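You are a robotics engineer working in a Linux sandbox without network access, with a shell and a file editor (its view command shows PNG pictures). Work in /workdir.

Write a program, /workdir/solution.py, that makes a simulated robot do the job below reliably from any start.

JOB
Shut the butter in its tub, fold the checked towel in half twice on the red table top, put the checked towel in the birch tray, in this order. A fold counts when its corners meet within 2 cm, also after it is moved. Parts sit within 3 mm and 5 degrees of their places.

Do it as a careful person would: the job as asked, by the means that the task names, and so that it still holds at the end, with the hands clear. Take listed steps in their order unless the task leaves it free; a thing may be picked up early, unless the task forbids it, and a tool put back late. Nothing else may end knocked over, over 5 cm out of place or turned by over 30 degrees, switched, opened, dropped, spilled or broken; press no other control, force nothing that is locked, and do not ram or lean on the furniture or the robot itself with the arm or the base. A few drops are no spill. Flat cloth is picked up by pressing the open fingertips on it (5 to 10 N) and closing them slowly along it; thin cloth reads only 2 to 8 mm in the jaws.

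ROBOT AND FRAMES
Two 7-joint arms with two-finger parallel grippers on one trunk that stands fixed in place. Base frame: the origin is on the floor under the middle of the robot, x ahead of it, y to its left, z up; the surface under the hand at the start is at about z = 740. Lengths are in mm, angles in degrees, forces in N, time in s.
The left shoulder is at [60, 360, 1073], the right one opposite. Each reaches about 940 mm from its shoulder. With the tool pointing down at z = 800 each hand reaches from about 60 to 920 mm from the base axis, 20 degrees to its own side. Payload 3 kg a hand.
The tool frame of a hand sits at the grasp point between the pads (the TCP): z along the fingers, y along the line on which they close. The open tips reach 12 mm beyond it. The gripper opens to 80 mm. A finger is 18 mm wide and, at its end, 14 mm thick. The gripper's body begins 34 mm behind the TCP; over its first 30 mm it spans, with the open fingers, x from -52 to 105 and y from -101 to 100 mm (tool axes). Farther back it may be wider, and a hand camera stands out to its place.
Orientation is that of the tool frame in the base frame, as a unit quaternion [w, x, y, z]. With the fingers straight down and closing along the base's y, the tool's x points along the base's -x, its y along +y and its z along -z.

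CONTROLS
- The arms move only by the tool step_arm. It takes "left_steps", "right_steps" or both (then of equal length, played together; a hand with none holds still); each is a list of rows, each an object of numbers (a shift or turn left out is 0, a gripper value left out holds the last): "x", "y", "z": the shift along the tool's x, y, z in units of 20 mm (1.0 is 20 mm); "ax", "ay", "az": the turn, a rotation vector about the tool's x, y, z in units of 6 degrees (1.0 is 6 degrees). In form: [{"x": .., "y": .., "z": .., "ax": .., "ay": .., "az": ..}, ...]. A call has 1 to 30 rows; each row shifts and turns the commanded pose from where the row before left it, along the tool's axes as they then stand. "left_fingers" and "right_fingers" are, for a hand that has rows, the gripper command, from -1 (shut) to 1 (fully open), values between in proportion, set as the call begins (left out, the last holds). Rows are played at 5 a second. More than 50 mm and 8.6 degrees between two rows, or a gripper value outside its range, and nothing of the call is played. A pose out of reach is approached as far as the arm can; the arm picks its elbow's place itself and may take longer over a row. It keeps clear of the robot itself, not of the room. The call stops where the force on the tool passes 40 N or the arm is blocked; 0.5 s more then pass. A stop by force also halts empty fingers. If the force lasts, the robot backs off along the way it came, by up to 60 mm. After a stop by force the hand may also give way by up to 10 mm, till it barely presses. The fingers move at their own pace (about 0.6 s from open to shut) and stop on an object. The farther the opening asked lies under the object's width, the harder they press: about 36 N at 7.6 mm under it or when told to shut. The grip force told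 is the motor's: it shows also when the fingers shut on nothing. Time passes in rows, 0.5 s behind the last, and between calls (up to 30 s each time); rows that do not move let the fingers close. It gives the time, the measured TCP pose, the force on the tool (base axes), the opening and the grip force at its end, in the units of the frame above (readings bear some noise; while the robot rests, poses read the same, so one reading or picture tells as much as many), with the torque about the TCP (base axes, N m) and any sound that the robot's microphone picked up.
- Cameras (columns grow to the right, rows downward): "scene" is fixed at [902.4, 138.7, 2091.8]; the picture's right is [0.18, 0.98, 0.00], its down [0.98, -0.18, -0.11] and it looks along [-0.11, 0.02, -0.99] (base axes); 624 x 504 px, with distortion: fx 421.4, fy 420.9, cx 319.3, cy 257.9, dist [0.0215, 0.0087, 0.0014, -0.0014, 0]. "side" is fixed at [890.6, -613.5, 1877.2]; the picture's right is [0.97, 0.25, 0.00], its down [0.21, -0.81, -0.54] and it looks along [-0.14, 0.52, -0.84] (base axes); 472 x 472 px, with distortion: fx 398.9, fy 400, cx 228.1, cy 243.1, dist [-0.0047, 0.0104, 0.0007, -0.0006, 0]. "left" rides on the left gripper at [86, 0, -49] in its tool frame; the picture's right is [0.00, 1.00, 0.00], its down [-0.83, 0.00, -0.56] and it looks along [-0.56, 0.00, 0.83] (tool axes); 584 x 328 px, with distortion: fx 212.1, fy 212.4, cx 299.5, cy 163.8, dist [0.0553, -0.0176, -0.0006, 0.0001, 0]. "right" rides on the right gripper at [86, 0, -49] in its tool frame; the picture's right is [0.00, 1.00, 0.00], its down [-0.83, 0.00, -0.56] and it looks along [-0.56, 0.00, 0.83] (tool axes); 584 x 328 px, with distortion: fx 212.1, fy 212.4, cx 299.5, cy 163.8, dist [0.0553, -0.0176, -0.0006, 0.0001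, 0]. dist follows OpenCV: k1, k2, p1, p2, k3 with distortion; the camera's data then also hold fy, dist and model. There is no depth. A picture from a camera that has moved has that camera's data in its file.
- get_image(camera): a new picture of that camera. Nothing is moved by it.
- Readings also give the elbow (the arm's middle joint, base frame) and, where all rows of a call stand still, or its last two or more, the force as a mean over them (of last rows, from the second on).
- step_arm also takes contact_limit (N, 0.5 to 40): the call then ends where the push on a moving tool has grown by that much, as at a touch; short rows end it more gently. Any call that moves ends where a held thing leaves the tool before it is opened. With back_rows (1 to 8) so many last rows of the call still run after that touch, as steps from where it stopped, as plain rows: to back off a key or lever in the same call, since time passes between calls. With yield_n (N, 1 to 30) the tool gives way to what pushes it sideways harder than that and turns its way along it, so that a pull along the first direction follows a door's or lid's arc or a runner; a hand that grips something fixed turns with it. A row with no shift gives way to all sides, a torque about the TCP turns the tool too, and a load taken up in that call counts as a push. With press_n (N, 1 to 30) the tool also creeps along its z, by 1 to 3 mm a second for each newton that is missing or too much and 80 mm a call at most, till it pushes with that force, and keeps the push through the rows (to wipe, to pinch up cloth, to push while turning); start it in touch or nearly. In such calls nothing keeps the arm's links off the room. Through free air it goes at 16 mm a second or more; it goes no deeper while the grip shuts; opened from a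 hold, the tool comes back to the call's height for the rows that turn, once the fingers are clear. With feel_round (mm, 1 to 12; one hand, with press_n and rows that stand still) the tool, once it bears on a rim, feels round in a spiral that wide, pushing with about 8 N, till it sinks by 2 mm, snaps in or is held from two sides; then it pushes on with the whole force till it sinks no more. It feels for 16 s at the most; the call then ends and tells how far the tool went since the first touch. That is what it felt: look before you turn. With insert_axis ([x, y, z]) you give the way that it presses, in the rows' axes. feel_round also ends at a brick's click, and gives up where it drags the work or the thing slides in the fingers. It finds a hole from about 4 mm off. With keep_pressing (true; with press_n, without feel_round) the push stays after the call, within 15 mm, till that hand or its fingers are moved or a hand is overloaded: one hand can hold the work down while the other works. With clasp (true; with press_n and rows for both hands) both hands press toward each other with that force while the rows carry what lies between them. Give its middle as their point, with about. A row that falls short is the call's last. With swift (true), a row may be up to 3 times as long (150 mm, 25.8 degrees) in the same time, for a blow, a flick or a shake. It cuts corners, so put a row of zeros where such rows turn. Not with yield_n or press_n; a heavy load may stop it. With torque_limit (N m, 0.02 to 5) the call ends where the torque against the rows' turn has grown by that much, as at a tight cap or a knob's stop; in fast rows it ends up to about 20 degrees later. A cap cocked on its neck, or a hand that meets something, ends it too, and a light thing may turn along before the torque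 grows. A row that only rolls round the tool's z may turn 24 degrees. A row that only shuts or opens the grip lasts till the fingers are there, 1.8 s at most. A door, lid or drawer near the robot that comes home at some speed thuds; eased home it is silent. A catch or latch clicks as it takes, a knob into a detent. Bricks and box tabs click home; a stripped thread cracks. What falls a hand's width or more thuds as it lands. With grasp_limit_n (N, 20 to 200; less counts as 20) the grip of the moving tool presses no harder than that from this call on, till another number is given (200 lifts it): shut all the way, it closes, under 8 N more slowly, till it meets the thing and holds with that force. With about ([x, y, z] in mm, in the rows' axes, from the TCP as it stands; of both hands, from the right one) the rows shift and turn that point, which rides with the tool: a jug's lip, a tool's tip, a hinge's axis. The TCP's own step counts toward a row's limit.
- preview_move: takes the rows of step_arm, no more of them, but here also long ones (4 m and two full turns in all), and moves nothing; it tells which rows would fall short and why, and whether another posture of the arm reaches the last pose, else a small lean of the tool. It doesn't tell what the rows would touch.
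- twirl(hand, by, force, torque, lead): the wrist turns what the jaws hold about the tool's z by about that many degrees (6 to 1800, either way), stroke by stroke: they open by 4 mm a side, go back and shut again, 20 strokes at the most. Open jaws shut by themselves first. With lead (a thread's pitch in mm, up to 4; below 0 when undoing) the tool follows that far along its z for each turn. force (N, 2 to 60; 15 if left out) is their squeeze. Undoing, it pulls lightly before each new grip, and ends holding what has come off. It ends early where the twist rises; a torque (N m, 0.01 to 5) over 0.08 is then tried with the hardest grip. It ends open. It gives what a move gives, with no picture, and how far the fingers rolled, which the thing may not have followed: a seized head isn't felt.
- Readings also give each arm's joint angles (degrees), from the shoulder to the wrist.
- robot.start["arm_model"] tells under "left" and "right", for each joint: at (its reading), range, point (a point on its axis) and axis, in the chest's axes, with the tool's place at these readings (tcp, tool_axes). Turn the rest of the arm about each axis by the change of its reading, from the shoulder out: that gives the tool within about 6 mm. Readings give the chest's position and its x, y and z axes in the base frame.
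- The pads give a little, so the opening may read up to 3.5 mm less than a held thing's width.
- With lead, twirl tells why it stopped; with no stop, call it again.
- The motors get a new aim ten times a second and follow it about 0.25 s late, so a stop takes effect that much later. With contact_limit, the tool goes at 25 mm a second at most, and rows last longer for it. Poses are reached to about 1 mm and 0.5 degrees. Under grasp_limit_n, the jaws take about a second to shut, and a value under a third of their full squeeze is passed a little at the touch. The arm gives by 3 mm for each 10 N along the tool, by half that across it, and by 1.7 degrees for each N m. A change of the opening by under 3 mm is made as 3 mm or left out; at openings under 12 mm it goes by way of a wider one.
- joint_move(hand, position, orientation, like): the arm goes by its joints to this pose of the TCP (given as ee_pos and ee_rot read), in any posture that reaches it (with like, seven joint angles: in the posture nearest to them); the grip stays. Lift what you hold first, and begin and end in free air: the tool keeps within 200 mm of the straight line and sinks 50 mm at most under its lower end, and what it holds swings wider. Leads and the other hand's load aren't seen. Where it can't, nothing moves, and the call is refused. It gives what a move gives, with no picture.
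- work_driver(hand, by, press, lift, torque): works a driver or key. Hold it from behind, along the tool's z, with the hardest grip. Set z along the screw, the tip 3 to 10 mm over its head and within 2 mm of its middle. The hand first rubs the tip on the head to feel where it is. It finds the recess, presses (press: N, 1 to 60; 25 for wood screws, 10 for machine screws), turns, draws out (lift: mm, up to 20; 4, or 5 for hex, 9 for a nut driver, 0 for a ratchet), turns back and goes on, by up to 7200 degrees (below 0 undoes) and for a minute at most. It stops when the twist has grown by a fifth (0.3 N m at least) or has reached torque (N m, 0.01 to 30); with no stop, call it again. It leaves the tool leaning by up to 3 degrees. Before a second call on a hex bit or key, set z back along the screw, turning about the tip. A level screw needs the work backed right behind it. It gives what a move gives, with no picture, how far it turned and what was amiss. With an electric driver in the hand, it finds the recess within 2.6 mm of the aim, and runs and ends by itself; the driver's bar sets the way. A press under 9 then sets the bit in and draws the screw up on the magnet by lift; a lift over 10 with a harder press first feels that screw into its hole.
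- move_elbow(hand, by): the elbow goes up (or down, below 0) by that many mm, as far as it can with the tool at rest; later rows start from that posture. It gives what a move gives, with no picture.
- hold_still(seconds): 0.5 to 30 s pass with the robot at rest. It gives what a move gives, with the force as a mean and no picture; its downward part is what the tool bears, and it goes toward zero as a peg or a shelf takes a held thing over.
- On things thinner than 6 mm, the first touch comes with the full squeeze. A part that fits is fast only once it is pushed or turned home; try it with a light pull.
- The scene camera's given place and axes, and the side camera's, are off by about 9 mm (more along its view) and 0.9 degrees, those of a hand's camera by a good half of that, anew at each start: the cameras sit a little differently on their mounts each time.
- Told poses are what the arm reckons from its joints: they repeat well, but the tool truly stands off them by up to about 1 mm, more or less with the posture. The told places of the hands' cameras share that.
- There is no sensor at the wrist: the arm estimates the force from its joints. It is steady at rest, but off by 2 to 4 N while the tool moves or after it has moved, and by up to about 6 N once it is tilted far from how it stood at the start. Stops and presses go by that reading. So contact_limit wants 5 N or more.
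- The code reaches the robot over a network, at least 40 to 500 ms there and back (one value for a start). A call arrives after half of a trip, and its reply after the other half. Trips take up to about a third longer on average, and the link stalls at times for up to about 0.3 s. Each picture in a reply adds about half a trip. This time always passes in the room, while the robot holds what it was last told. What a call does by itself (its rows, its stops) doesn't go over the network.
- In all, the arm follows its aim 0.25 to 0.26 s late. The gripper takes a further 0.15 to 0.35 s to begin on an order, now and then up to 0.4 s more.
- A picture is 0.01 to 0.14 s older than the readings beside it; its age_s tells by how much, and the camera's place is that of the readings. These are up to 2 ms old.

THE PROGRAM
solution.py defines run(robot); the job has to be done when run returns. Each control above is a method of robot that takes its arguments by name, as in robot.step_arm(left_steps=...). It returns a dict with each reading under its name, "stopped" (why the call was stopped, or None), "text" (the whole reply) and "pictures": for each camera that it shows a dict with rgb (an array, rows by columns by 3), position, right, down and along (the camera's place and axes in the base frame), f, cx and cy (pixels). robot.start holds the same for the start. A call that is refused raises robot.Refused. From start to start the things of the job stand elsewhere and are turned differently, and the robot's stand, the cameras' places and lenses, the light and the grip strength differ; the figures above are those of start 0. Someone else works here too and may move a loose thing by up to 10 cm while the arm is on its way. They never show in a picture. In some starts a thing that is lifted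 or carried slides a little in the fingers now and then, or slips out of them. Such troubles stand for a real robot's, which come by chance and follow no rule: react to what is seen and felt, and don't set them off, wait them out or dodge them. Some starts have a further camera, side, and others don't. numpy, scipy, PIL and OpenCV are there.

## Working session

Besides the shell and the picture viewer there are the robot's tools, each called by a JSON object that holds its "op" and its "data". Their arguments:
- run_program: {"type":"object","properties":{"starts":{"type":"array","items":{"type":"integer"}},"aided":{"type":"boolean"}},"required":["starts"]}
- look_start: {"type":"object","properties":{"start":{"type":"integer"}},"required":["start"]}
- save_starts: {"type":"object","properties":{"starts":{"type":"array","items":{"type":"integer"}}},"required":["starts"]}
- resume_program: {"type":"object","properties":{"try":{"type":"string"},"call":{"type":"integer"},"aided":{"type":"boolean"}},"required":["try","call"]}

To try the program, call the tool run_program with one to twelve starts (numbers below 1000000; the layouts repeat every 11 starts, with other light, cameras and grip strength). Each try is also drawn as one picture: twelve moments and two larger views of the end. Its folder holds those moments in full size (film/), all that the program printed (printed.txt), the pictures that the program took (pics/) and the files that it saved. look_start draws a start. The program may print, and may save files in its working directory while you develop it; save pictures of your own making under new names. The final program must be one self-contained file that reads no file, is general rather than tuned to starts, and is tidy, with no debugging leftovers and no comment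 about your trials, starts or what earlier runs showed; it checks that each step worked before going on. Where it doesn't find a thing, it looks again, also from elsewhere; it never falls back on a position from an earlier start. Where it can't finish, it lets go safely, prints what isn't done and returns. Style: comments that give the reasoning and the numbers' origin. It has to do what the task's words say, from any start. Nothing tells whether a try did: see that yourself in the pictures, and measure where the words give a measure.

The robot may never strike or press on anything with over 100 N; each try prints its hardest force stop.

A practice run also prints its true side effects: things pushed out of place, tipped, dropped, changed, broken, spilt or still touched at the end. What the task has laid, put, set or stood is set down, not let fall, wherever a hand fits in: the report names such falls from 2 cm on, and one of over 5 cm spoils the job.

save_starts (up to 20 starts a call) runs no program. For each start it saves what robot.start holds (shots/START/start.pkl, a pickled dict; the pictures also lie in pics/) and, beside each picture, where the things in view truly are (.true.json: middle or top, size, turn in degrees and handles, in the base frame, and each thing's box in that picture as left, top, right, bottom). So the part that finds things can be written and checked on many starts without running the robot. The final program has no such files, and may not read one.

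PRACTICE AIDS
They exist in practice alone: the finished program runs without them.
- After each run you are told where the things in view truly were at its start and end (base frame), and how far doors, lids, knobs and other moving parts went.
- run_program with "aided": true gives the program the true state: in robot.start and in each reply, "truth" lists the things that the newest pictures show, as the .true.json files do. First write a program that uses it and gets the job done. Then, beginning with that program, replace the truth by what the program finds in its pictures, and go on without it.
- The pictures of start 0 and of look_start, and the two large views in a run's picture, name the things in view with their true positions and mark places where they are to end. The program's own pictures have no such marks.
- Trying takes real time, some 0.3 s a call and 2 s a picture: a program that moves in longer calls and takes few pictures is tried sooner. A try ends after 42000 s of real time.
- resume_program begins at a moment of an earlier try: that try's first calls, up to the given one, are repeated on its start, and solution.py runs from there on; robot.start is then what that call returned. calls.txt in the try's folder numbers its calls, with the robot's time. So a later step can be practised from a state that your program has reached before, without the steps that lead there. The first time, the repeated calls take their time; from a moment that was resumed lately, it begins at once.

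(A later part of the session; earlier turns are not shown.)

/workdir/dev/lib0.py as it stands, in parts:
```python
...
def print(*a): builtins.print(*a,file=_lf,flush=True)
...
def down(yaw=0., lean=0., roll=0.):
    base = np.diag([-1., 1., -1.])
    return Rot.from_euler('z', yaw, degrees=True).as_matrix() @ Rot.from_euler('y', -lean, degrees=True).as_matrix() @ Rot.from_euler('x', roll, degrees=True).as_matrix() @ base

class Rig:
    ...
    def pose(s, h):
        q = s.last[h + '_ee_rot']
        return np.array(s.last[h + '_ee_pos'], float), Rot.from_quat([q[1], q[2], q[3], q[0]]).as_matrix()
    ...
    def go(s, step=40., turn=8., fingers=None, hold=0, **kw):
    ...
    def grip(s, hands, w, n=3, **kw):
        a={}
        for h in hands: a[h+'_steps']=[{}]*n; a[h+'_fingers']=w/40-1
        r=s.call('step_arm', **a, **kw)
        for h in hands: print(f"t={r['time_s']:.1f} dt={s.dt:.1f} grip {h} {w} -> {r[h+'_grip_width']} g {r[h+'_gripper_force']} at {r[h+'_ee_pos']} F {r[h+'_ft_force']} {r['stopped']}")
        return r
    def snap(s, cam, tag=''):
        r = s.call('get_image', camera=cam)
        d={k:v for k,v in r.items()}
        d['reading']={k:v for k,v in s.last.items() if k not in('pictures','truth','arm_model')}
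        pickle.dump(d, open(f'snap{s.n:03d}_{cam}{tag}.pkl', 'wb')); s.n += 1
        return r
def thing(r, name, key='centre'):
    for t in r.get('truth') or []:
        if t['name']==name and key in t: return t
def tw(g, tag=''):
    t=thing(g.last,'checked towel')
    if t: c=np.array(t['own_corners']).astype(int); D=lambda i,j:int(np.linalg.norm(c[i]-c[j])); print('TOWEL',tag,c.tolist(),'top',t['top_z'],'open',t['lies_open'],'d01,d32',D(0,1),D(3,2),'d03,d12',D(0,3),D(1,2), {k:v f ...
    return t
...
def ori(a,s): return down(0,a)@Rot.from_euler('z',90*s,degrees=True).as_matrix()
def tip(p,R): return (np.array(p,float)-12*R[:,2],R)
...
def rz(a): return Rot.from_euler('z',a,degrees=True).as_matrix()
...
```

View /workdir/start0/pics/000_scene.png

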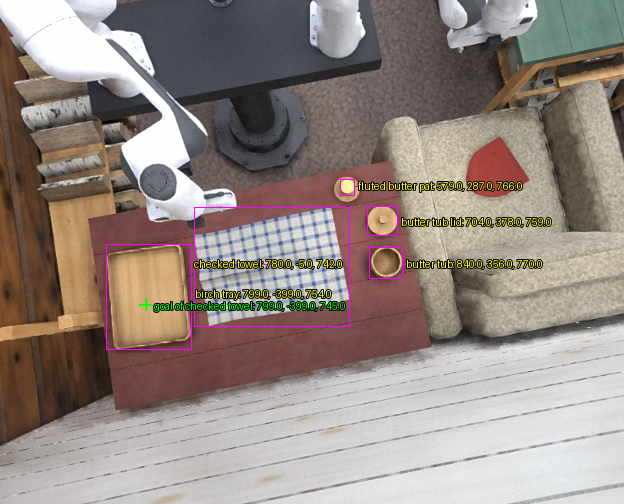

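```bash
cd /workdir; cat dev/mont.py; python dev/mont.py dev/m.png 2 1.0 runs/010_start10/pics/048_right.png runs/010_start10/pics/061_right.png runs/010_start10/pics/067_right.png runs/010_start10/pics/070_right.png; cat shots/10/pics/000_scene.true.json | head -c 3000
```

```text
import sys,cv2,numpy as np
# mont.py out cols scale files...
out,cols,sc=sys.argv[1],int(sys.argv[2]),float(sys.argv[3])
ims=[cv2.imread(f) for f in sys.argv[4:]]
ims=[cv2.resize(i,None,fx=sc,fy=sc,interpolation=cv2.INTER_CUBIC if sc>1 else cv2.INTER_AREA) for i in ims]
for i,f in zip(ims,sys.argv[4:]): cv2.putText(i,f.split('/')[-1][:-4],(4,14),0,0.45,(0,255,0),1)
H=max(i.shape[0] for i in ims);W=max(i.shape[1] for i in ims)
ims=[cv2.copyMakeBorder(i,0,H-i.shape[0],0,W-i.shape[1],0) for i in ims]
while len(ims)%cols: ims.append(np.zeros_like(ims[0]))
cv2.imwrite(out,np.vstack([np.hstack(ims[k:k+cols]) for k in range(0,len(ims),cols)]))
{"time_s": 0.0, "things": [{"name": "butter tub", "centre": [851.0, 370.0, 770.0], "size": [94.0, 94.0, 60.0], "yaw": -109.0, "tilt": 0, "foot_top_z": [740.0, 800.0], "box": [437, 203, 481, 246]}, {"name": "fluted butter pat", "centre": [590.0, 354.0, 766.0], "size": [45.0, 45.0, 36.0], "yaw": -101.0, "tilt": 0, "foot_top_z": [748.0, 784.0], "box": [367, 156, 385, 177]}, {"name": "butter tub lid", "centre": [724.0, 372.0, 759.0], "size": [96.0, 96.0, 38.0], "yaw": -87.0, "tilt": 0, "foot_top_z": [740.0, 778.0], "box": [401, 178, 437, 213]}, {"name": "checked towel", "centre": [780.0, -5.0, 742.0], "corners": [[933.0, 224.0, 741.0], [625.0, 224.0, 741.0], [631.0, -233.0, 741.0], [929.0, -232.0, 741.0]], "top_z": 758.0, "own_corners": [[631.0, -233.0, 741.0], [929.0, -232.0, 741.0], [933.0, 224.0, 741.0], [625.0, 224.0, 741.0]], "lies_open": 0.98, "box": [233, 213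, 446, 431]}, {"name": "red table top", "top": [820.0, -55.0, 740.0], "size": [1000.0, 610.0], "yaw": -90.0}, {"name": "birch tray", "top": [769.0, -416.0, 745.0], "size": [222.0, 292.0], "yaw": -88.0}, {"name": "round butter board", "centre": [590.0, 354.0, 744.0], "size": [84.0, 84.0, 8.0], "yaw": -101.0, "tilt": 0, "foot_top_z": [740.0, 748.0], "box": [359, 155, 391, 185]}, {"name": "birch tray", "centre": [769.0, -416.0, 754.0], "size": [235.0, 305.0, 28.0], "yaw": -88.0, "tilt": 0, "foot_top_z": [740.0, 768.0], "box": [136, 365, 299, 518]}]}
```

View /workdir/dev/m.png

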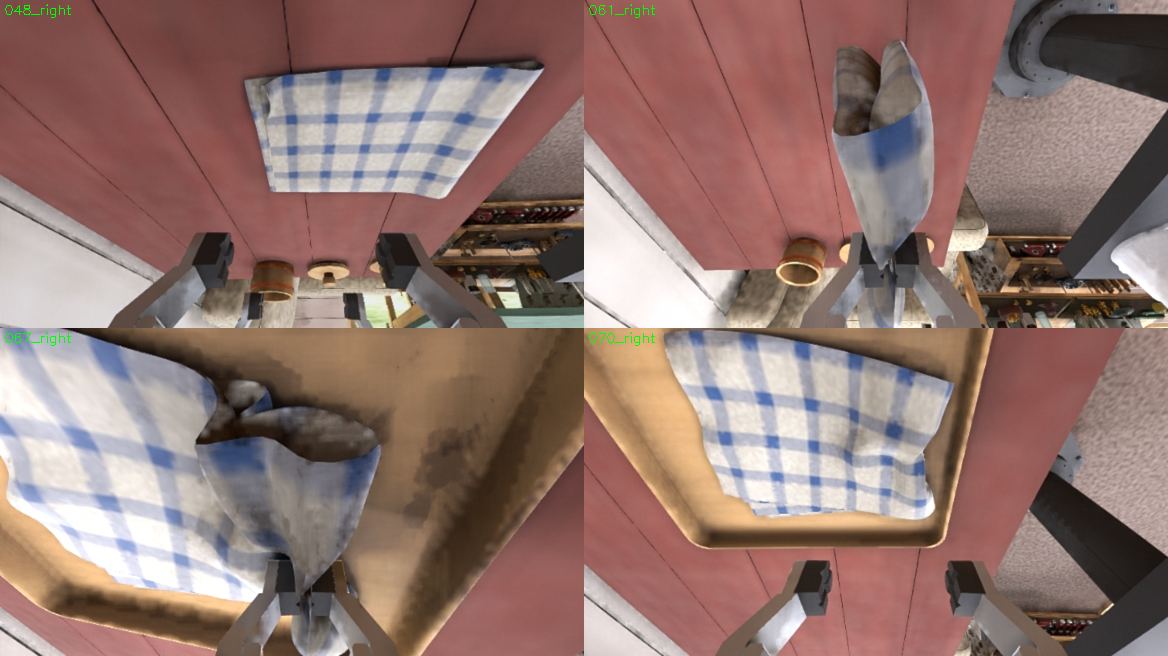

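```bash
cd /workdir; for s in 4 5 9 15 16; do echo == $s; grep -n "get_image" runs/010_start$s/calls.txt | tr '\n' ';'; echo; grep "folded" runs/010_start$s/log.txt | cut -c1-200; done
cat > dev/e10.py <<'EOF'
EDGE=515.;TZ=740.
def unit(v): return v/np.linalg.norm(v)
def ang(v): return np.degrees(np.arctan2(v[1],v[0]))
def perp(v): return np.array([-v[1],v[0]])
def P3(p,z): return np.array([p[0],p[1],z])
def oc(g): return np.array(thing(g.last,'checked towel')['own_corners'])[:,:2]
def rect(g):
    q=np.array(thing(g.last,'checked towel')['corners'])[:,:2]; ce=q.mean(0)
    e1=(q[1]-q[0]+q[2]-q[3])/2; e2=(q[2]-q[1]+q[3]-q[0])/2
    if np.linalg.norm(e1)<np.linalg.norm(e2): e1,e2=e2,e1
    o=oc(g).mean(0)-ce
    e1=e1*np.sign(e1@o); e2=e2*np.sign(e2@o)
    print('rect',ce.round(),'B dir',ang(e1).round(1),'D dir',ang(e2).round(1),np.linalg.norm(e1).round(),np.linalg.norm(e2).round())
    return ce,e1,e2
def push(g,h,p0,y0,p1,y1,press=8):
    g.go(**{h:[(P3(p0,840),down(y0)),P3(p0,762)]},fingers=80)
    g.grip([h],80,n=4,press_n=press)
    zz=g.pose(h)[0][2]
    g.go(**{h:(P3(p1,zz),down(y1))},step=18,turn=7,press_n=press)
    g.go(**{h:P3(p1,830)})
    tw(g,'slid')
def wrap(a): return (a+180)%360-180
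def run(robot):
    g=Rig(robot)
    r=g.snap('scene'); tray=thing(r,'birch tray','top'); tw(g,'start')
    V={769:dict(OV=28,off=0,turn=90,mode='rim',A=25),
       }.get(int(tray['top'][0]),dict(OV=28,off=0,turn=-90,mode='rim',A=25))
    print('VARIANT',V,tray)
    g.go(right=([600,-330,900],down(90)))
    for k in range(3):
        ce,eb,ed=rect(g); da=wrap(180-ang(ed)); p1=np.array([EDGE-V['OV']+np.linalg.norm(ed)/2,0])
        if k==0: p1[0]+=25
        if abs(da)<3 and abs(ce[0]-p1[0])<4: break
        if k>0: p1[1]=ce[1]
        push(g,'left',ce,-da*1.06,p1,0)
    g.go(left=([520,230,830],down(-90,25)))
    ce,eb,ed=rect(g)
    ym=ce[1]+V['off']*np.sign(eb[1]);A=70
    def one(pts): return dict(right=[tip([x,ym,z],ori(a,-1)) for x,z,a in pts])
    g.go(**one([(460,800,A),(460,745,A)]),fingers=76)
    g.go(**one([(507,745,A)]),step=20)
    g.snap('left')
    g.grip(['right'],0,n=3);tw(g,'gripped')
    S=ce[0]+np.linalg.norm(ed)/2-507
    g.go(**one([(510,775,45),(535,820,15),(580,TZ+S-15,0),(610,TZ+S+45,0)]),step=20);tw(g,'lifted')
    g.snap('left')
    tc=np.array(tray['top'][:2]); ta=tray['yaw']+90; tu=np.array([np.cos(np.radians(ta)),np.sin(np.radians(ta))]); tv=-perp(tu)
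    side=V['off']*np.sign(eb[1])*(-1 if V['turn']>0 else 1)
    def one(pts): return dict(right=[tip(P3(tc+tv*v+tu*side,745+z),rz(ta+90)@down(0,a)@rz(-V['turn'])) for v,z,a in pts])
    g.go(**one([(-170,S+25,0)]),step=25,turn=6);tw(g,'over')
    g.go(left=([560,30,870],down(-70,30)))
    g.go(**one([(-160,S,0),(-100,S-30,10)]),step=15);tw(g,'touch')
    g.snap('left')
    ve=-88+S-15
    g.go(**one([(-30,75,V['A']),(ve-8,58,V['A'])]),step=15);tw(g,'dragged')
    g.snap('left')
    g.go(**one([(ve,27,V['A'])]),step=15);tw(g,'laid')
    g.snap('left')
    g.grip(['right'],60,n=3);tw(g,'opened')
    g.go(**one([(ve+5,60,V['A']),(ve+10,140,0)]),step=20);tw(g,'end');rect(g);print(tc,ta)
    g.snap('right');g.snap('left')
EOF
cat dev/lib0.py dev/e10.py > solution.py
```

```text
== 4
13:13 29.5 s get_image;27:27 51.1 s get_image;37:37 75.8 s get_image;47:47 96.6 s get_image;51:51 106.0 s get_image;54:54 110.3 s get_image;55:55 110.5 s get_image;
TOWEL folded [[751, -228, 743], [761, -223, 741], [767, 227, 741], [762, 226, 743]] top 757.0 open 0.52 d01,d32 11 5 d03,d12 454 450 {}
TOWEL folded [[812, 66, 743], [809, 75, 741], [797, 71, 746], [797, 67, 744]] top 770.0 open 0.27 d01,d32 9 4 d03,d12 15 13 {}
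== 5
13:13 27.3 s get_image;27:27 48.3 s get_image;37:37 76.1 s get_image;56:56 114.6 s get_image;60:60 123.6 s get_image;63:63 127.5 s get_image;64:64 127.7 s get_image;
TOWEL folded [[748, -229, 743], [757, -225, 741], [762, 226, 741], [758, 225, 743]] top 755.0 open 0.52 d01,d32 10 4 d03,d12 454 451 {}
TOWEL folded [[801, 69, 743], [800, 76, 741], [793, 73, 745], [794, 69, 744]] top 768.0 open 0.26 d01,d32 7 4 d03,d12 7 8 {}
== 9
13:13 30.2 s get_image;27:27 52.1 s get_image;37:37 78.4 s get_image;57:57 110.1 s get_image;62:62 114.3 s get_image;65:65 117.5 s get_image;66:66 117.8 s get_image;
TOWEL folded [[749, -230, 743], [757, -224, 741], [765, 225, 741], [763, 226, 742]] top 754.0 open 0.52 d01,d32 10 2 d03,d12 456 449 {}
TOWEL folded [[798, 80, 742], [797, 84, 741], [792, 78, 745], [793, 75, 744]] top 760.0 open 0.27 d01,d32 4 3 d03,d12 7 8 {}
== 15
13:13 29.5 s get_image;27:27 52.7 s get_image;37:37 81.7 s get_image;52:52 119.1 s get_image;56:56 128.9 s get_image;59:59 133.5 s get_image;60:60 133.9 s get_image;
TOWEL folded [[747, -230, 743], [755, -228, 741], [753, 223, 741], [744, 224, 743]] top 758.0 open 0.52 d01,d32 8 9 d03,d12 454 451 {}
TOWEL folded [[805, 71, 743], [804, 78, 741], [789, 76, 745], [791, 69, 744]] top 772.0 open 0.26 d01,d32 7 7 d03,d12 14 15 {}
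== 16
13:13 27.8 s get_image;27:27 48.3 s get_image;37:37 71.7 s get_image;47:47 91.2 s get_image;51:51 100.7 s get_image;54:54 104.9 s get_image;55:55 105.1 s get_image;
TOWEL folded [[747, -229, 743], [759, -224, 741], [761, 226, 741], [755, 226, 743]] top 757.0 open 0.51 d01,d32 13 6 d03,d12 455 450 {}
TOWEL folded [[805, 72, 743], [802, 82, 741], [791, 78, 745], [792, 73, 744]] top 770.0 open 0.27 d01,d32 10 5 d03,d12 13 12 {}
```

{"op": "resume_program", "data": {"try": "runs/010_start10", "call": 38, "aided": true}}

```text
start 10: the program ran to its end; ended at 122 s after 29 calls; force stops 0; side effects: none; picture: runs/011_start10/film.png
truly, at the start (base frame, mm): butter tub middle [851.0, 370.0, 770.0], turned -109.0 degrees; fluted butter pat middle [590.0, 354.0, 766.0], turned -101.0 degrees; butter tub lid middle [724.0, 372.0, 759.0], turned -87.0 degrees; checked towel middle [780.0, -5.0, 742.0], its own corners [[631.0, -233.0, 741.0], [929.0, -232.0, 741.0], [933.0, 224.0, 741.0], [625.0, 224.0, 741.0]], 98% lying open; red table top top [820.0, -55.0, 740.0], turned -90.0 degrees; birch tray top [769.0, -416.0, 745.0], turned -88.0 degrees; round butter board middle [590.0, 354.0, 744.0], turned -101.0 degrees; birch tray middle [769.0, -416.0, 754.0], turned -88.0 degrees
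truly, at the end (base frame, mm): butter tub middle [851.0, 370.0, 770.0], turned -109.0 degrees; fluted butter pat middle [590.0, 354.0, 766.0], turned -101.0 degrees; butter tub lid middle [724.0, 372.0, 759.0], turned -87.0 degrees; checked towel middle [774.0, -407.0, 751.0], its own corners [[740.0, -449.0, 746.0], [770.0, -404.0, 746.0], [672.0, -461.0, 746.0], [705.0, -447.0, 746.0]], 26% lying open; red table top top [820.0, -55.0, 740.0], turned -90.0 degrees; birch tray top [769.0, -416.0, 745.0], turned -88.0 degrees; birch tray middle [769.0, -416.0, 754.0], turned -88.0 degrees; round butter board middle [590.0, 354.0, 744.0], turned -101.0 degrees
```

{"op": "resume_program", "data": {"try": "runs/010_start5", "call": 38, "aided": true}}

```text
start 5: the program ran to its end; ended at 126 s after 29 calls; force stops 0; side effects: none; picture: runs/012_start5/film.png
truly, at the start (base frame, mm): butter tub middle [843.0, 362.0, 770.0], turned -118.0 degrees; fluted butter pat middle [591.0, 373.0, 766.0], turned -88.0 degrees; butter tub lid middle [710.0, 330.0, 759.0], turned -90.0 degrees; checked towel middle [780.0, -5.0, 742.0], its own corners [[631.0, -233.0, 741.0], [929.0, -232.0, 741.0], [933.0, 224.0, 741.0], [625.0, 224.0, 741.0]], 98% lying open; red table top top [820.0, -55.0, 740.0], turned -90.0 degrees; birch tray top [699.0, -407.0, 745.0], turned -93.0 degrees; round butter board middle [591.0, 373.0, 744.0], turned -88.0 degrees; birch tray middle [699.0, -407.0, 754.0], turned -93.0 degrees
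truly, at the end (base frame, mm): butter tub middle [843.0, 362.0, 770.0], turned -118.0 degrees; fluted butter pat middle [591.0, 373.0, 766.0], turned -88.0 degrees; butter tub lid middle [710.0, 330.0, 759.0], turned -90.0 degrees; checked towel middle [691.0, -393.0, 754.0], its own corners [[803.0, -468.0, 747.0], [691.0, -358.0, 777.0], [773.0, -478.0, 746.0], [796.0, -458.0, 746.0]], 26% lying open; red table top top [820.0, -55.0, 740.0], turned -90.0 degrees; birch tray top [699.0, -407.0, 745.0], turned -93.0 degrees; birch tray middle [699.0, -407.0, 754.0], turned -93.0 degrees; round butter board middle [591.0, 373.0, 744.0], turned -88.0 degrees
```

```bash
cd /workdir; ls -lat --time-style=full-iso runs | head -5; for d in $(ls -d runs/01[12]*); do echo == $d; grep -E "VARIANT|TOWEL|rect|STOP|grip" $d/log.txt | cut -c1-200; done
```

```text
total 116
drwxr-xr-x  4 agent agent 4096 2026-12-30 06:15:16.264372033 +0000 012_start5
drwxr-xr-x 29 agent agent 4096 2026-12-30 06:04:29.216401092 +0000 .
drwxr-xr-x  4 agent agent 4096 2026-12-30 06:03:47.096402983 +0000 011_start10
drwxr-xr-x  4 agent agent 4096 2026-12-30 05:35:08.860480147 +0000 010_start5
== runs/011_start10
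TOWEL start [[804, 67, 742], [802, 72, 741], [795, 65, 746], [796, 65, 744]] top 760.0 open 0.27 d01,d32 5 2 d03,d12 8 11 {}
VARIANT {'OV': 28, 'off': 0, 'turn': 90, 'mode': 'rim', 'A': 25} {'name': 'birch tray', 'top': [769.0, -416.0, 745.0], 'size': [222.0, 292.0], 'yaw': -88.0}
rect [686.  -4.] B dir -1.5 D dir 88.4 228.0 158.0
t=82.9 dt=10.0 grip left 80 -> 79.7 g 0.4 at [686.4, -4.5, 756.0] F [-1.2, 4.8, 9.4] None
TOWEL slid [[509, 110, 742], [505, 108, 741], [512, 102, 746], [512, 103, 744]] top 760.0 open 0.27 d01,d32 4 2 d03,d12 7 10 {}
rect [592.   0.] B dir 94.2 D dir -176.0 228.0 158.0
t=89.8 dt=12.4 grip left 80 -> 79.7 g 0.0 at [592.7, -0.0, 756.0] F [-2.1, 2.1, 10.3] None
TOWEL slid [[492, 117, 741], [490, 114, 733], [495, 108, 745], [495, 109, 743]] top 760.0 open 0.25 d01,d32 8 2 d03,d12 8 14 {}
rect [568.   0.] B dir 89.7 D dir 180.0 227.0 157.0
rect [568.   0.] B dir 89.7 D dir 180.0 227.0 157.0
t=102.1 dt=17.1 grip right 0 -> 4.3 g 40.8 at [495.5, 0.9, 750.1] F [-0.7, 1.7, -0.9] None
TOWEL gripped [[492, 116, 742], [488, 113, 737], [494, 106, 747], [495, 108, 744]] top 760.0 open 0.26 d01,d32 7 3 d03,d12 8 13 {}
TOWEL lifted [[549, -6, 884], [615, -10, 852], [683, 22, 901], [552, 26, 890]] top 940.0 open 0.11 d01,d32 73 131 d03,d12 32 89 {}
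TOWEL over [[785, -294, 869], [776, -240, 839], [689, -182, 899], [748, -304, 873]] top 925.0 open 0.11 d01,d32 62 137 d03,d12 38 120 {}
TOWEL touch [[748, -361, 793], [773, -327, 778], [779, -261, 820], [715, -355, 798]] top 871.0 open 0.16 d01,d32 44 115 d03,d12 33 78 {}
TOWEL dragged [[742, -447, 746], [770, -404, 746], [693, -464, 765], [711, -447, 746]] top 820.0 open 0.22 d01,d32 51 31 d03,d12 31 99 {}
TOWEL laid [[741, -449, 746], [770, -404, 746], [680, -462, 747], [706, -447, 746]] top 789.0 open 0.24 d01,d32 53 30 d03,d12 35 107 {}
t=119.7 dt=17.1 grip right 60 -> 60.5 g 0.0 at [770.0, -456.7, 782.3] F [-0.7, 0.7, 1.2] None
TOWEL opened [[740, -449, 746], [770, -404, 746], [672, -461, 746], [705, -447, 746]] top 774.0 open 0.25 d01,d32 54 35 d03,d12 35 113 {}
TOWEL end [[740, -449, 746], [770, -404, 746], [672, -461, 746], [705, -447, 746]] top 774.0 open 0.26 d01,d32 54 35 d03,d12 35 113 {}
rect [ 779. -402.] B dir 171.3 D dir -93.7 208.0 154.0
== runs/012_start5
TOWEL start [[801, 69, 743], [800, 76, 741], [793, 73, 745], [794, 69, 744]] top 768.0 open 0.26 d01,d32 7 4 d03,d12 7 8 {}
VARIANT {'OV': 28, 'off': 0, 'turn': -90, 'mode': 'rim', 'A': 25} {'name': 'birch tray', 'top': [699.0, -407.0, 745.0], 'size': [222.0, 292.0], 'yaw': -93.0}
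rect [685.  -0.] B dir -1.4 D dir 89.1 227.0 159.0
t=86.1 dt=8.6 grip left 80 -> 80.0 g 0.1 at [685.2, -0.2, 755.7] F [-2.1, 2.0, 8.8] None
TOWEL slid [[512, 109, 743], [506, 107, 741], [510, 101, 745], [513, 102, 744]] top 769.0 open 0.26 d01,d32 6 3 d03,d12 7 8 {}
rect [593.  -0.] B dir 94.2 D dir -175.7 227.0 159.0
t=93.2 dt=7.4 grip left 80 -> 80.0 g 0.0 at [593.4, -0.3, 755.7] F [-1.3, 2.8, 9.3] None
TOWEL slid [[498, 115, 743], [491, 113, 738], [495, 106, 745], [498, 108, 745]] top 769.0 open 0.26 d01,d32 8 3 d03,d12 7 10 {}
rect [569.  -2.] B dir 89.4 D dir 179.6 227.0 159.0
rect [569.  -2.] B dir 89.4 D dir 179.6 227.0 159.0
t=105.9 dt=17.2 grip right 0 -> 4.5 g 30.7 at [497.2, -1.5, 751.1] F [1.3, 3.6, 2.2] None
TOWEL gripped [[497, 114, 743], [491, 113, 738], [493, 105, 745], [498, 107, 745]] top 769.0 open 0.26 d01,d32 7 5 d03,d12 7 10 {}
TOWEL lifted [[534, 13, 889], [597, -26, 859], [572, 87, 913], [550, 31, 886]] top 940.0 open 0.09 d01,d32 79 65 d03,d12 24 127 {}
TOWEL over [[773, -173, 874], [694, -212, 843], [792, -212, 887], [775, -192, 869]] top 926.0 open 0.1 d01,d32 93 31 d03,d12 19 107 {}
TOWEL touch [[748, -228, 842], [679, -264, 802], [794, -348, 837], [795, -279, 818]] top 872.0 open 0.15 d01,d32 87 71 d03,d12 73 146 {}
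TOWEL dragged [[799, -468, 764], [691, -362, 783], [770, -476, 762], [791, -458, 760]] top 818.0 open 0.23 d01,d32 152 27 d03,d12 13 140 {}
TOWEL laid [[801, -469, 747], [690, -364, 775], [772, -478, 746], [794, -459, 746]] top 788.0 open 0.24 d01,d32 155 29 d03,d12 12 143 {}
t=123.8 dt=9.9 grip right 60 -> 59.8 g 0.1 at [696.8, -450.4, 782.8] F [1.8, 0.7, 1.2] None
TOWEL opened [[802, -468, 747], [691, -358, 775], [773, -477, 746], [795, -458, 746]] top 794.0 open 0.26 d01,d32 158 29 d03,d12 12 147 {}
TOWEL end [[803, -468, 747], [691, -358, 777], [773, -478, 746], [796, -458, 746]] top 783.0 open 0.26 d01,d32 159 30 d03,d12 12 148 {}
rect [ 695. -391.] B dir 1.1 D dir -88.7 213.0 158.0
```

```bash
cd /workdir; ls runs/011_start10/pics; python dev/mont.py dev/m.png 3 0.8 $(ls runs/011_start10/pics/*_left.png | tail -6)
```

```text
052_scene.json
052_scene.png
069_left.json
069_left.png
073_left.json
073_left.png
078_left.json
078_left.png
080_left.json
080_left.png
083_left.json
083_left.png
086_right.json
086_right.png
087_left.json
087_left.png
```

View /workdir/dev/m.png

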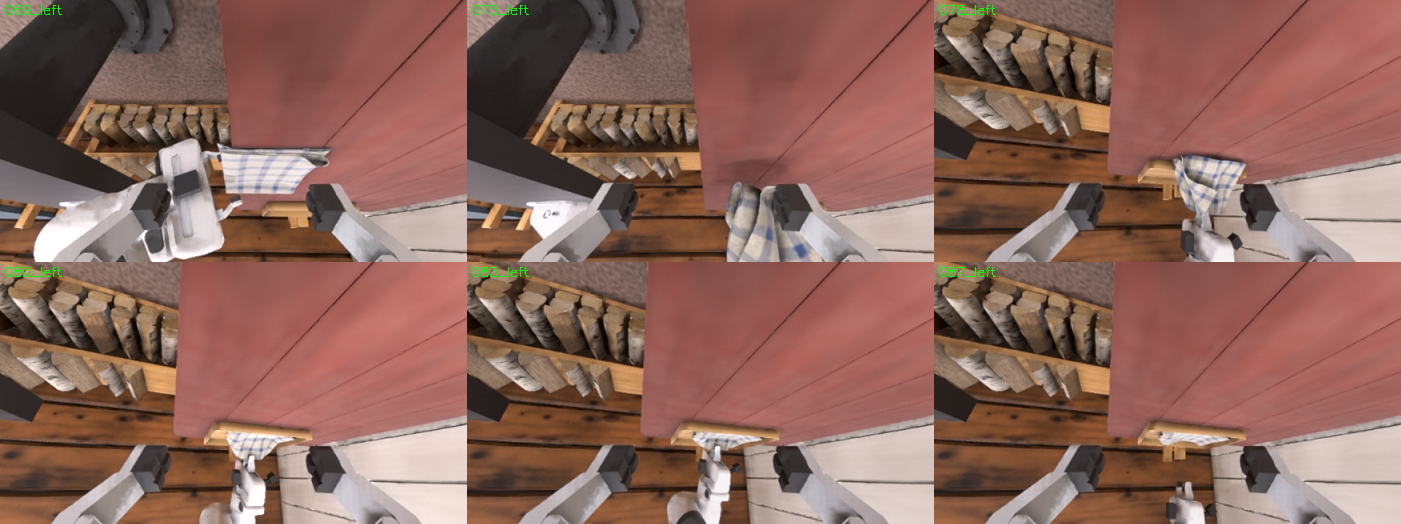

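```bash
cd /workdir; python - <<'EOF'
s=open('dev/e10.py').read()
head=s[:s.index('def run(robot):')]
open('dev/h10.py','w').write(head)
open('dev/e11.py','w').write(head+'''
def run(robot):
    g=Rig(robot)
    r=g.snap('scene'); tray=thing(r,'birch tray','top'); tw(g,'start')
    V={769:dict(off=10,yaw=0,w=80),
       }.get(int(tray['top'][0]),dict(off=10,yaw=90,w=80))
    print('VARIANT',V,tray)
    ce,eb,ed=rect(g); p=ce+unit(eb)*V['off']; y0=ang(eb)+V['yaw']
    g.go(right=[(P3(p,850),down(y0)),P3(p,764)],fingers=V['w'])
    g.go(left=([560,170,880],down(-55,0)))
    g.grip(['right'],V['w'],n=4,press_n=8)
    for w in (55,30): g.grip(['right'],w,n=2,press_n=8)
    g.grip(['right'],0,n=4,press_n=8); tw(g,'pinched'); z=g.pose('right')[0][2]
    g.snap('left')
    g.go(right=P3(p,z+35),step=12); tw(g,'lift35')
    g.go(right=P3(p,z+120),step=20); tw(g,'lifted'); rect(g)
    g.snap('left');g.snap('right')
    tc=np.array(tray['top'][:2]); ta=tray['yaw']+90; tu=np.array([np.cos(np.radians(ta)),np.sin(np.radians(ta))]); q=tc+tu*V['off']
    g.go(right=(P3(q,z+120),down(ta+V['yaw'])),step=30); tw(g,'over')
    g.go(left=([560,-20,900],down(-70,0)))
    g.go(right=P3(q,z+35),step=15); tw(g,'low')
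    g.snap('left')
    g.go(right=P3(q,z+12),step=12); tw(g,'lower')
    g.grip(['right'],0,n=4,press_n=8); tw(g,'down')
    g.snap('right')
    for w in (30,55,80): g.grip(['right'],w,n=2,press_n=8)
    tw(g,'spread')
    g.go(right=P3(q,z+140),step=25); tw(g,'end'); rect(g); print(tc,ta)
    g.snap('right');g.snap('left')
''')
EOF
cat dev/lib0.py dev/e11.py > solution.py
```

```text
(no output)
```

{"op": "resume_program", "data": {"try": "runs/010_start10", "call": 38, "aided": true}}

```text
start 10: the program ran to its end; ended at 114 s after 25 calls; force stops 0; side effects: none; picture: runs/013_start10/film.png
truly, at the start (base frame, mm): butter tub middle [851.0, 370.0, 770.0], turned -109.0 degrees; fluted butter pat middle [590.0, 354.0, 766.0], turned -101.0 degrees; butter tub lid middle [724.0, 372.0, 759.0], turned -87.0 degrees; checked towel middle [780.0, -5.0, 742.0], its own corners [[631.0, -233.0, 741.0], [929.0, -232.0, 741.0], [933.0, 224.0, 741.0], [625.0, 224.0, 741.0]], 98% lying open; red table top top [820.0, -55.0, 740.0], turned -90.0 degrees; birch tray top [769.0, -416.0, 745.0], turned -88.0 degrees; round butter board middle [590.0, 354.0, 744.0], turned -101.0 degrees; birch tray middle [769.0, -416.0, 754.0], turned -88.0 degrees
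truly, at the end (base frame, mm): butter tub middle [851.0, 370.0, 770.0], turned -109.0 degrees; fluted butter pat middle [590.0, 354.0, 766.0], turned -101.0 degrees; butter tub lid middle [724.0, 372.0, 759.0], turned -87.0 degrees; checked towel middle [749.0, -346.0, 760.0], its own corners [[667.0, -162.0, 743.0], [663.0, -163.0, 741.0], [870.0, -359.0, 746.0], [859.0, -376.0, 746.0]], 31% lying open; red table top top [820.0, -55.0, 740.0], turned -90.0 degrees; birch tray middle [769.0, -416.0, 754.0], turned -88.0 degrees; round butter board middle [590.0, 354.0, 744.0], turned -101.0 degrees
```

```bash
cd /workdir; d=$(ls -d runs/013*); cat $d/log.txt | cut -c1-200; python dev/mont.py dev/m.png 3 0.8 $(ls $d/pics/*_left.png $d/pics/*_right.png| sort | tail -8)
```

```text
TOWEL start [[804, 67, 742], [802, 72, 741], [795, 65, 746], [796, 65, 744]] top 760.0 open 0.27 d01,d32 5 2 d03,d12 8 11 {}
VARIANT {'off': 10, 'yaw': 0, 'w': 80} {'name': 'birch tray', 'top': [769.0, -416.0, 745.0], 'size': [222.0, 292.0], 'yaw': -88.0}
rect [686.  -4.] B dir -1.5 D dir 88.4 228.0 158.0
t=79.4 dt=7.8 right at [695.6  -4.4 764.2] err [-0.1 -0.6  0.2] 0.4 F [0.4, 0.8, -0.8] w 79.9 g 0.1 
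t=81.7 dt=7.6 left at [559.  170.8 880.9] err [-1.   0.8  0.9] 0.2 F [1.7, -0.2, -1.0] w 69.7 g 0.1 
t=83.1 dt=8.4 grip right 80 -> 79.8 g 0.0 at [695.8, -3.9, 756.2] F [-2.4, -1.1, 6.9] None
t=85.2 dt=15.6 grip right 55 -> 54.5 g 0.0 at [696.1, -3.5, 755.9] F [-0.8, 0.6, 7.8] None
t=87.4 dt=22.4 grip right 30 -> 30.0 g 0.1 at [696.1, -3.4, 755.7] F [-0.3, -0.8, 7.7] None
t=90.5 dt=48.6 grip right 0 -> 9.1 g 40.1 at [696.7, -2.1, 756.3] F [-0.6, 1.2, 8.9] None
TOWEL pinched [[801, 66, 743], [798, 70, 741], [790, 48, 746], [790, 49, 744]] top 769.0 open 0.25 d01,d32 5 2 d03,d12 20 23 {}
t=92.4 dt=21.7 right at [693.9  -6.1 785.2] err [-1.8 -2.3 -6.1] 0.6 F [-0.3, 0.4, -0.1] w 3.4 g 41.2 
TOWEL lift35 [[800, 65, 743], [798, 68, 741], [778, 41, 745], [783, 41, 744]] top 804.0 open 0.24 d01,d32 4 5 d03,d12 29 33 {}
t=93.9 dt=18.9 right at [696.3  -4.3 876.2] err [ 0.6 -0.5 -0.1] 0.2 F [-0.3, 0.1, -1.2] w 3.4 g 41.2 
TOWEL lifted [[800, 64, 743], [798, 68, 741], [770, 21, 808], [767, 22, 793]] top 892.0 open 0.2 d01,d32 4 15 d03,d12 73 86 {}
rect [712.  -7.] B dir -2.1 D dir 87.2 174.0 154.0
t=97.5 dt=23.8 right at [ 779.9 -414.3  875.2] err [ 0.9  1.4 -1.1] 0.5 F [-0.1, 1.7, -1.5] w 3.4 g 41.0 
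TOWEL over [[667, -162, 743], [663, -164, 741], [843, -390, 802], [854, -399, 791]] top 890.0 open 0.24 d01,d32 4 17 d03,d12 305 295 {}
t=99.1 dt=10.4 left at [559.8 -20.  899.3] err [-0.2  0.  -0.7] 0.2 F [0.4, 2.1, -1.5] w 69.7 g 0.0 
t=100.9 dt=13.8 right at [ 779.3 -416.3  791.5] err [ 0.3 -0.6  0.2] 0.1 F [-0.6, -0.3, 0.7] w 3.4 g 40.8 
TOWEL low [[667, -162, 743], [663, -163, 741], [848, -362, 747], [859, -377, 746]] top 810.0 open 0.27 d01,d32 4 18 d03,d12 288 271 {}
t=102.0 dt=9.4 right at [ 780.9 -416.1  772.9] err [ 1.9 -0.4  4.6] 0.3 F [-0.6, -0.2, 9.4] w 3.4 g 40.9 
TOWEL lower [[667, -162, 743], [663, -163, 741], [856, -357, 746], [857, -381, 746]] top 802.0 open 0.29 d01,d32 4 24 d03,d12 289 273 {}
t=103.3 dt=12.2 grip right 0 -> 3.4 g 41.4 at [780.0, -415.7, 773.6] F [-0.7, -0.6, 6.5] None
TOWEL down [[667, -162, 743], [663, -163, 741], [856, -357, 746], [857, -381, 746]] top 802.0 open 0.29 d01,d32 4 24 d03,d12 289 273 {}
t=104.8 dt=9.6 grip right 30 -> 30.2 g 0.0 at [778.9, -415.4, 766.5] F [-1.2, 0.3, 1.2] None
t=110.6 dt=36.2 grip right 55 -> 55.3 g 0.1 at [778.9, -415.4, 766.4] F [-1.5, 0.3, 1.2] None
t=111.8 dt=8.6 grip right 80 -> 79.9 g 0.1 at [779.0, -415.2, 762.9] F [-0.4, -0.7, 1.4] None
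TOWEL spread [[667, -162, 743], [663, -163, 741], [870, -360, 746], [859, -377, 746]] top 804.0 open 0.31 d01,d32 4 20 d03,d12 288 285 {}
t=113.5 dt=6.5 right at [ 779.  -416.3  895.5] err [ 0.  -0.6 -0.8] 0.1 F [-0.2, -0.2, -0.2] w 79.9 g 0.1 
TOWEL end [[667, -162, 743], [663, -163, 741], [870, -359, 746], [859, -376, 746]] top 804.0 open 0.31 d01,d32 4 20 d03,d12 287 285 {}
rect [ 769. -328.] B dir 102.0 D dir 168.6 296.0 132.0
[ 769. -416.] 2.0
```

View /workdir/dev/m.png

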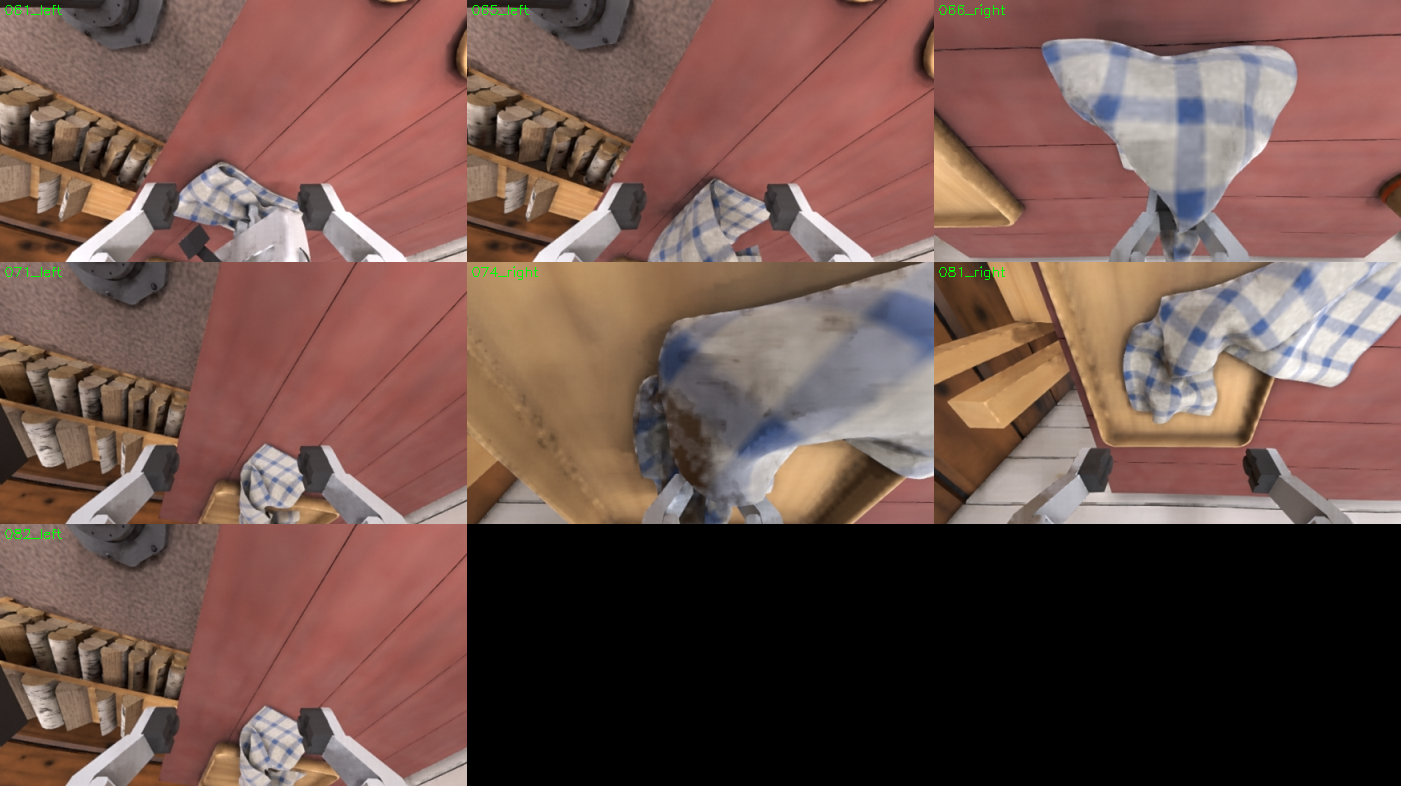

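```bash
cd /workdir; for s in 5 15; do echo == $s; grep -E "TOWEL|rect|grip right 0" runs/010_start$s/log.txt | tail -16 | cut -c1-170; done; echo == 9;  grep -E "TOWEL|rect|grip right 0" runs/010_start9/log.txt | tail -16 | cut -c1-170; for r in 007 008 009; do echo == $r; grep -E "TOWEL|rect|grip right 0" runs/${r}_start9/log.txt | tail -12 | cut -c1-170; done;  python dev/mont.py dev/m.png 3 0.8 $(ls runs/010_start5/pics/*_right.png| sort | tail -3) $(ls runs/010_start15/pics/*_right.png| sort | tail -3)
```

```text
== 5
rect [ 6.8475e+02 -2.5000e-01] -1.3910148866063332 226.56676720119393
TOWEL slid [[569, -107, 743], [571, -113, 741], [577, -109, 745], [576, -106, 744]] top 769.0 open 0.26 d01,d32 6 3 d03,d12 7 8 {}
rect [681.75 -30.75] 1.643798591806998 226.59324791352455
TOWEL slid [[487, -105, 731], [489, -112, 730], [492, -108, 743], [491, -104, 743]] top 765.0 open 0.26 d01,d32 7 4 d03,d12 12 13 {}
rect [601.25 -31.25] 0.38976119531805775 220.5051019817909
TOWEL slid [[483, -103, 722], [485, -109, 721], [485, -106, 736], [486, -103, 732]] top 765.0 open 0.25 d01,d32 6 5 d03,d12 10 15 {}
rect [594.25 -29.5 ] -0.5244318485277547 218.50915312636218
t=109.7 dt=17.9 grip right 0 -> 15.0 g 30.8 at [495.7, -30.5, 749.0] F [1.0, 4.4, -1.1] None
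TOWEL gripped [[478, -97, 734], [484, -100, 721], [483, -103, 748], [481, -100, 748]] top 765.0 open 0.25 d01,d32 14 3 d03,d12 14 27 {}
TOWEL lifted [[649, -97, 986], [614, -61, 984], [661, -101, 994], [661, -96, 988]] top 1017.0 open 0.07 d01,d32 50 7 d03,d12 12 62 {}
TOWEL over [[765, -477, 981], [738, -441, 981], [777, -483, 993], [777, -478, 985]] top 1019.0 open 0.08 d01,d32 45 9 d03,d12 12 58 {}
TOWEL touch [[733, -477, 929], [704, -437, 928], [742, -482, 941], [741, -477, 933]] top 969.0 open 0.11 d01,d32 49 9 d03,d12 8 60 {}
TOWEL laid [[596, -465, 765], [584, -406, 759], [610, -476, 776], [610, -468, 774]] top 804.0 open 0.24 d01,d32 60 8 d03,d12 16 76 {}
TOWEL opened [[589, -460, 746], [581, -417, 746], [600, -471, 748], [596, -465, 752]] top 775.0 open 0.26 d01,d32 43 8 d03,d12 10 57 {}
TOWEL end [[589, -461, 746], [581, -416, 746], [599, -471, 747], [595, -465, 750]] top 773.0 open 0.26 d01,d32 45 7 d03,d12 8 57 {}
rect [ 690.5  -388.75] 4.987233841604948 212.80566251864633
== 15
TOWEL folded [[805, 71, 743], [804, 78, 741], [789, 76, 745], [791, 69, 744]] top 772.0 open 0.26 d01,d32 7 7 d03,d12 14 15 {}
rect [687.75   2.25] -1.643798591806998 226.59324791352455
TOWEL slid [[569, -106, 743], [570, -113, 741], [584, -109, 745], [582, -103, 744]] top 772.0 open 0.26 d01,d32 7 6 d03,d12 13 15 {}
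rect [680.5 -30.5] 1.7662704860090481 227.1079038695043
TOWEL slid [[487, -104, 733], [488, -111, 732], [500, -108, 744], [498, -101, 743]] top 772.0 open 0.26 d01,d32 7 7 d03,d12 15 17 {}
rect [599.75 -31.  ] 0.5081532349784978 225.50886900519012
rect [599.75 -31.  ] 0.5081532349784978 225.50886900519012
t=113.5 dt=20.5 grip right 0 -> 4.5 g 22.5 at [496.3, -30.9, 750.8] F [-4.3, 4.9, 2.3] None
TOWEL gripped [[486, -103, 743], [486, -109, 740], [500, -108, 748], [499, -101, 747]] top 772.0 open 0.26 d01,d32 6 7 d03,d12 13 16 {}
TOWEL lifted [[667, -102, 1006], [663, -110, 1002], [675, -105, 993], [672, -98, 994]] top 1008.0 open 0.05 d01,d32 9 7 d03,d12 13 15 {}
TOWEL over [[832, -439, 1008], [830, -447, 1004], [843, -440, 995], [839, -434, 996]] top 1009.0 open 0.06 d01,d32 9 7 d03,d12 14 17 {}
TOWEL touch [[792, -451, 956], [787, -458, 951], [812, -449, 945], [808, -443, 945]] top 958.0 open 0.09 d01,d32 9 7 d03,d12 21 27 {}
TOWEL laid [[629, -479, 772], [603, -469, 766], [661, -485, 774], [657, -477, 768]] top 788.0 open 0.24 d01,d32 28 10 d03,d12 28 60 {}
TOWEL opened [[625, -485, 748], [598, -473, 746], [647, -488, 756], [644, -482, 755]] top 779.0 open 0.26 d01,d32 29 6 d03,d12 20 52 {}
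TOWEL end [[625, -486, 747], [598, -473, 746], [647, -488, 755], [644, -482, 755]] top 779.0 open 0.26 d01,d32 29 6 d03,d12 21 52 {}
rect [ 703.5 -395. ] 12.633361935275012 237.7561776274173
== 9
rect [683.75   5.  ] 0.2529598553708588 226.5022074947615
TOWEL slid [[564, -103, 742], [565, -107, 741], [571, -100, 745], [569, -98, 744]] top 760.0 open 0.27 d01,d32 4 3 d03,d12 7 10 {}
rect [681.   -30.75] -1.6329900022729364 228.09263469038189
TOWEL slid [[564, -103, 742], [565, -107, 741], [571, -100, 745], [569, -98, 744]] top 760.0 open 0.27 d01,d32 4 3 d03,d12 7 10 {}
rect [681.   -30.75] -1.6329900022729364 228.09263469038189
TOWEL slid [[564, -103, 742], [565, -107, 741], [571, -100, 745], [569, -98, 744]] top 760.0 open 0.27 d01,d32 4 3 d03,d12 7 10 {}
rect [681.   -30.75] -1.6329900022729364 228.09263469038189
t=106.0 dt=7.3 grip right 0 -> 0.0 g 17.0 at [596.0, -31.4, 830.1] F [0.5, 0.3, -0.1] None
TOWEL gripped [[564, -103, 742], [565, -107, 741], [571, -100, 745], [569, -98, 744]] top 760.0 open 0.27 d01,d32 4 3 d03,d12 7 10 {}
TOWEL lifted [[564, -103, 742], [565, -107, 741], [571, -100, 745], [569, -98, 744]] top 760.0 open 0.27 d01,d32 4 3 d03,d12 7 10 {}
TOWEL over [[564, -103, 742], [565, -107, 741], [571, -100, 745], [569, -98, 744]] top 760.0 open 0.27 d01,d32 4 3 d03,d12 7 10 {}
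TOWEL touch [[564, -103, 742], [565, -107, 741], [571, -100, 745], [569, -98, 744]] top 760.0 open 0.27 d01,d32 4 3 d03,d12 7 10 {}
TOWEL laid [[564, -103, 742], [565, -107, 741], [571, -100, 745], [569, -98, 744]] top 760.0 open 0.27 d01,d32 4 3 d03,d12 7 10 {}
TOWEL opened [[564, -103, 742], [565, -107, 741], [571, -100, 745], [569, -98, 744]] top 760.0 open 0.27 d01,d32 4 3 d03,d12 7 10 {}
TOWEL end [[564, -103, 742], [565, -107, 741], [571, -100, 745], [569, -98, 744]] top 760.0 open 0.27 d01,d32 4 3 d03,d12 7 10 {}
rect [681.   -30.75] -1.6329900022729364 228.09263469038189
== 007
TOWEL  [[789, -232, 743], [785, -224, 741], [776, 226, 741], [791, 224, 741]] top 760.0 open 0.51 d01,d32 9 15 d03,d12 456 450 {}
TOWEL slid [[952, 43, 743], [945, 38, 741], [501, 87, 741], [505, 102, 741]] top 760.0 open 0.5 d01,d32 8 15 d03,d12 450 446 {}
TOWEL up [[952, 43, 743], [945, 38, 741], [500, 87, 741], [505, 101, 741]] top 760.0 open 0.51 d01,d32 8 14 d03,d12 450 447 {}
== 008
TOWEL  [[952, 43, 743], [945, 38, 741], [500, 87, 741], [505, 101, 741]] top 760.0 open 0.51 d01,d32 8 14 d03,d12 450 447 {}
TOWEL slid [[952, 43, 743], [945, 38, 741], [500, 87, 741], [505, 101, 741]] top 760.0 open 0.51 d01,d32 8 14 d03,d12 450 447 {}
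TOWEL up [[952, 43, 743], [945, 38, 741], [500, 87, 741], [505, 101, 741]] top 760.0 open 0.51 d01,d32 8 14 d03,d12 450 447 {}
TOWEL  [[952, 43, 743], [945, 38, 741], [500, 87, 741], [505, 101, 741]] top 760.0 open 0.51 d01,d32 8 14 d03,d12 450 447 {}
t=62.5 dt=21.5 grip right 0 -> 4.0 g 22.5 at [496.8, -41.7, 745.8] F [-4.9, 4.2, 3.8] None
TOWEL gripped [[951, 43, 743], [944, 38, 741], [498, 86, 746], [501, 98, 747]] top 758.0 open 0.51 d01,d32 8 12 d03,d12 453 448 {}
TOWEL lifted [[797, 60, 743], [792, 55, 741], [392, 87, 863], [395, 99, 862]] top 875.0 open 0.46 d01,d32 7 12 d03,d12 421 419 {}
TOWEL apex [[797, 60, 743], [792, 55, 741], [559, 86, 928], [561, 98, 924]] top 944.0 open 0.31 d01,d32 7 12 d03,d12 299 300 {}
TOWEL laid [[797, 60, 742], [791, 55, 741], [779, 50, 773], [780, 62, 768]] top 788.0 open 0.25 d01,d32 7 13 d03,d12 31 34 {}
TOWEL opened [[797, 61, 743], [791, 55, 741], [809, 43, 771], [812, 48, 778]] top 778.0 open 0.27 d01,d32 8 9 d03,d12 40 36 {}
TOWEL end [[797, 61, 743], [791, 55, 741], [824, 46, 743], [834, 54, 741]] top 759.0 open 0.28 d01,d32 8 12 d03,d12 37 34 {}
== 009
TOWEL  [[797, 61, 743], [791, 55, 741], [824, 46, 743], [834, 54, 741]] top 759.0 open 0.28 d01,d32 8 12 d03,d12 37 34 {}
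TOWEL slid [[696, 61, 743], [691, 56, 741], [724, 47, 743], [733, 55, 741]] top 759.0 open 0.29 d01,d32 7 12 d03,d12 37 34 {}
TOWEL up [[696, 62, 743], [691, 56, 741], [724, 48, 743], [733, 55, 741]] top 759.0 open 0.29 d01,d32 8 11 d03,d12 37 34 {}
t=93.8 dt=8.7 grip right 0 -> 5.2 g 22.1 at [498.6, -22.0, 747.0] F [-1.7, 1.0, 4.4] None
TOWEL gripped [[696, 62, 743], [691, 56, 741], [725, 48, 743], [733, 55, 741]] top 757.0 open 0.29 d01,d32 8 10 d03,d12 37 34 {}
TOWEL lifted [[615, 45, 797], [601, 25, 795], [642, 45, 773], [638, 38, 762]] top 1010.0 open 0.09 d01,d32 24 13 d03,d12 42 50 {}
TOWEL over [[857, -362, 798], [848, -381, 797], [881, -360, 774], [881, -368, 763]] top 1013.0 open 0.09 d01,d32 21 13 d03,d12 42 45 {}
TOWEL touch [[830, -379, 747], [825, -381, 746], [877, -359, 748], [877, -365, 746]] top 944.0 open 0.12 d01,d32 5 6 d03,d12 49 56 {}
TOWEL laid [[805, -365, 748], [802, -366, 746], [858, -356, 748], [855, -360, 746]] top 795.0 open 0.22 d01,d32 3 5 d03,d12 50 56 {}
TOWEL opened [[805, -365, 748], [801, -365, 746], [858, -356, 748], [855, -360, 746]] top 795.0 open 0.22 d01,d32 4 5 d03,d12 50 57 {}
TOWEL end [[805, -365, 748], [801, -365, 746], [858, -356, 748], [855, -360, 746]] top 795.0 open 0.22 d01,d32 4 5 d03,d12 50 57 {}
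```

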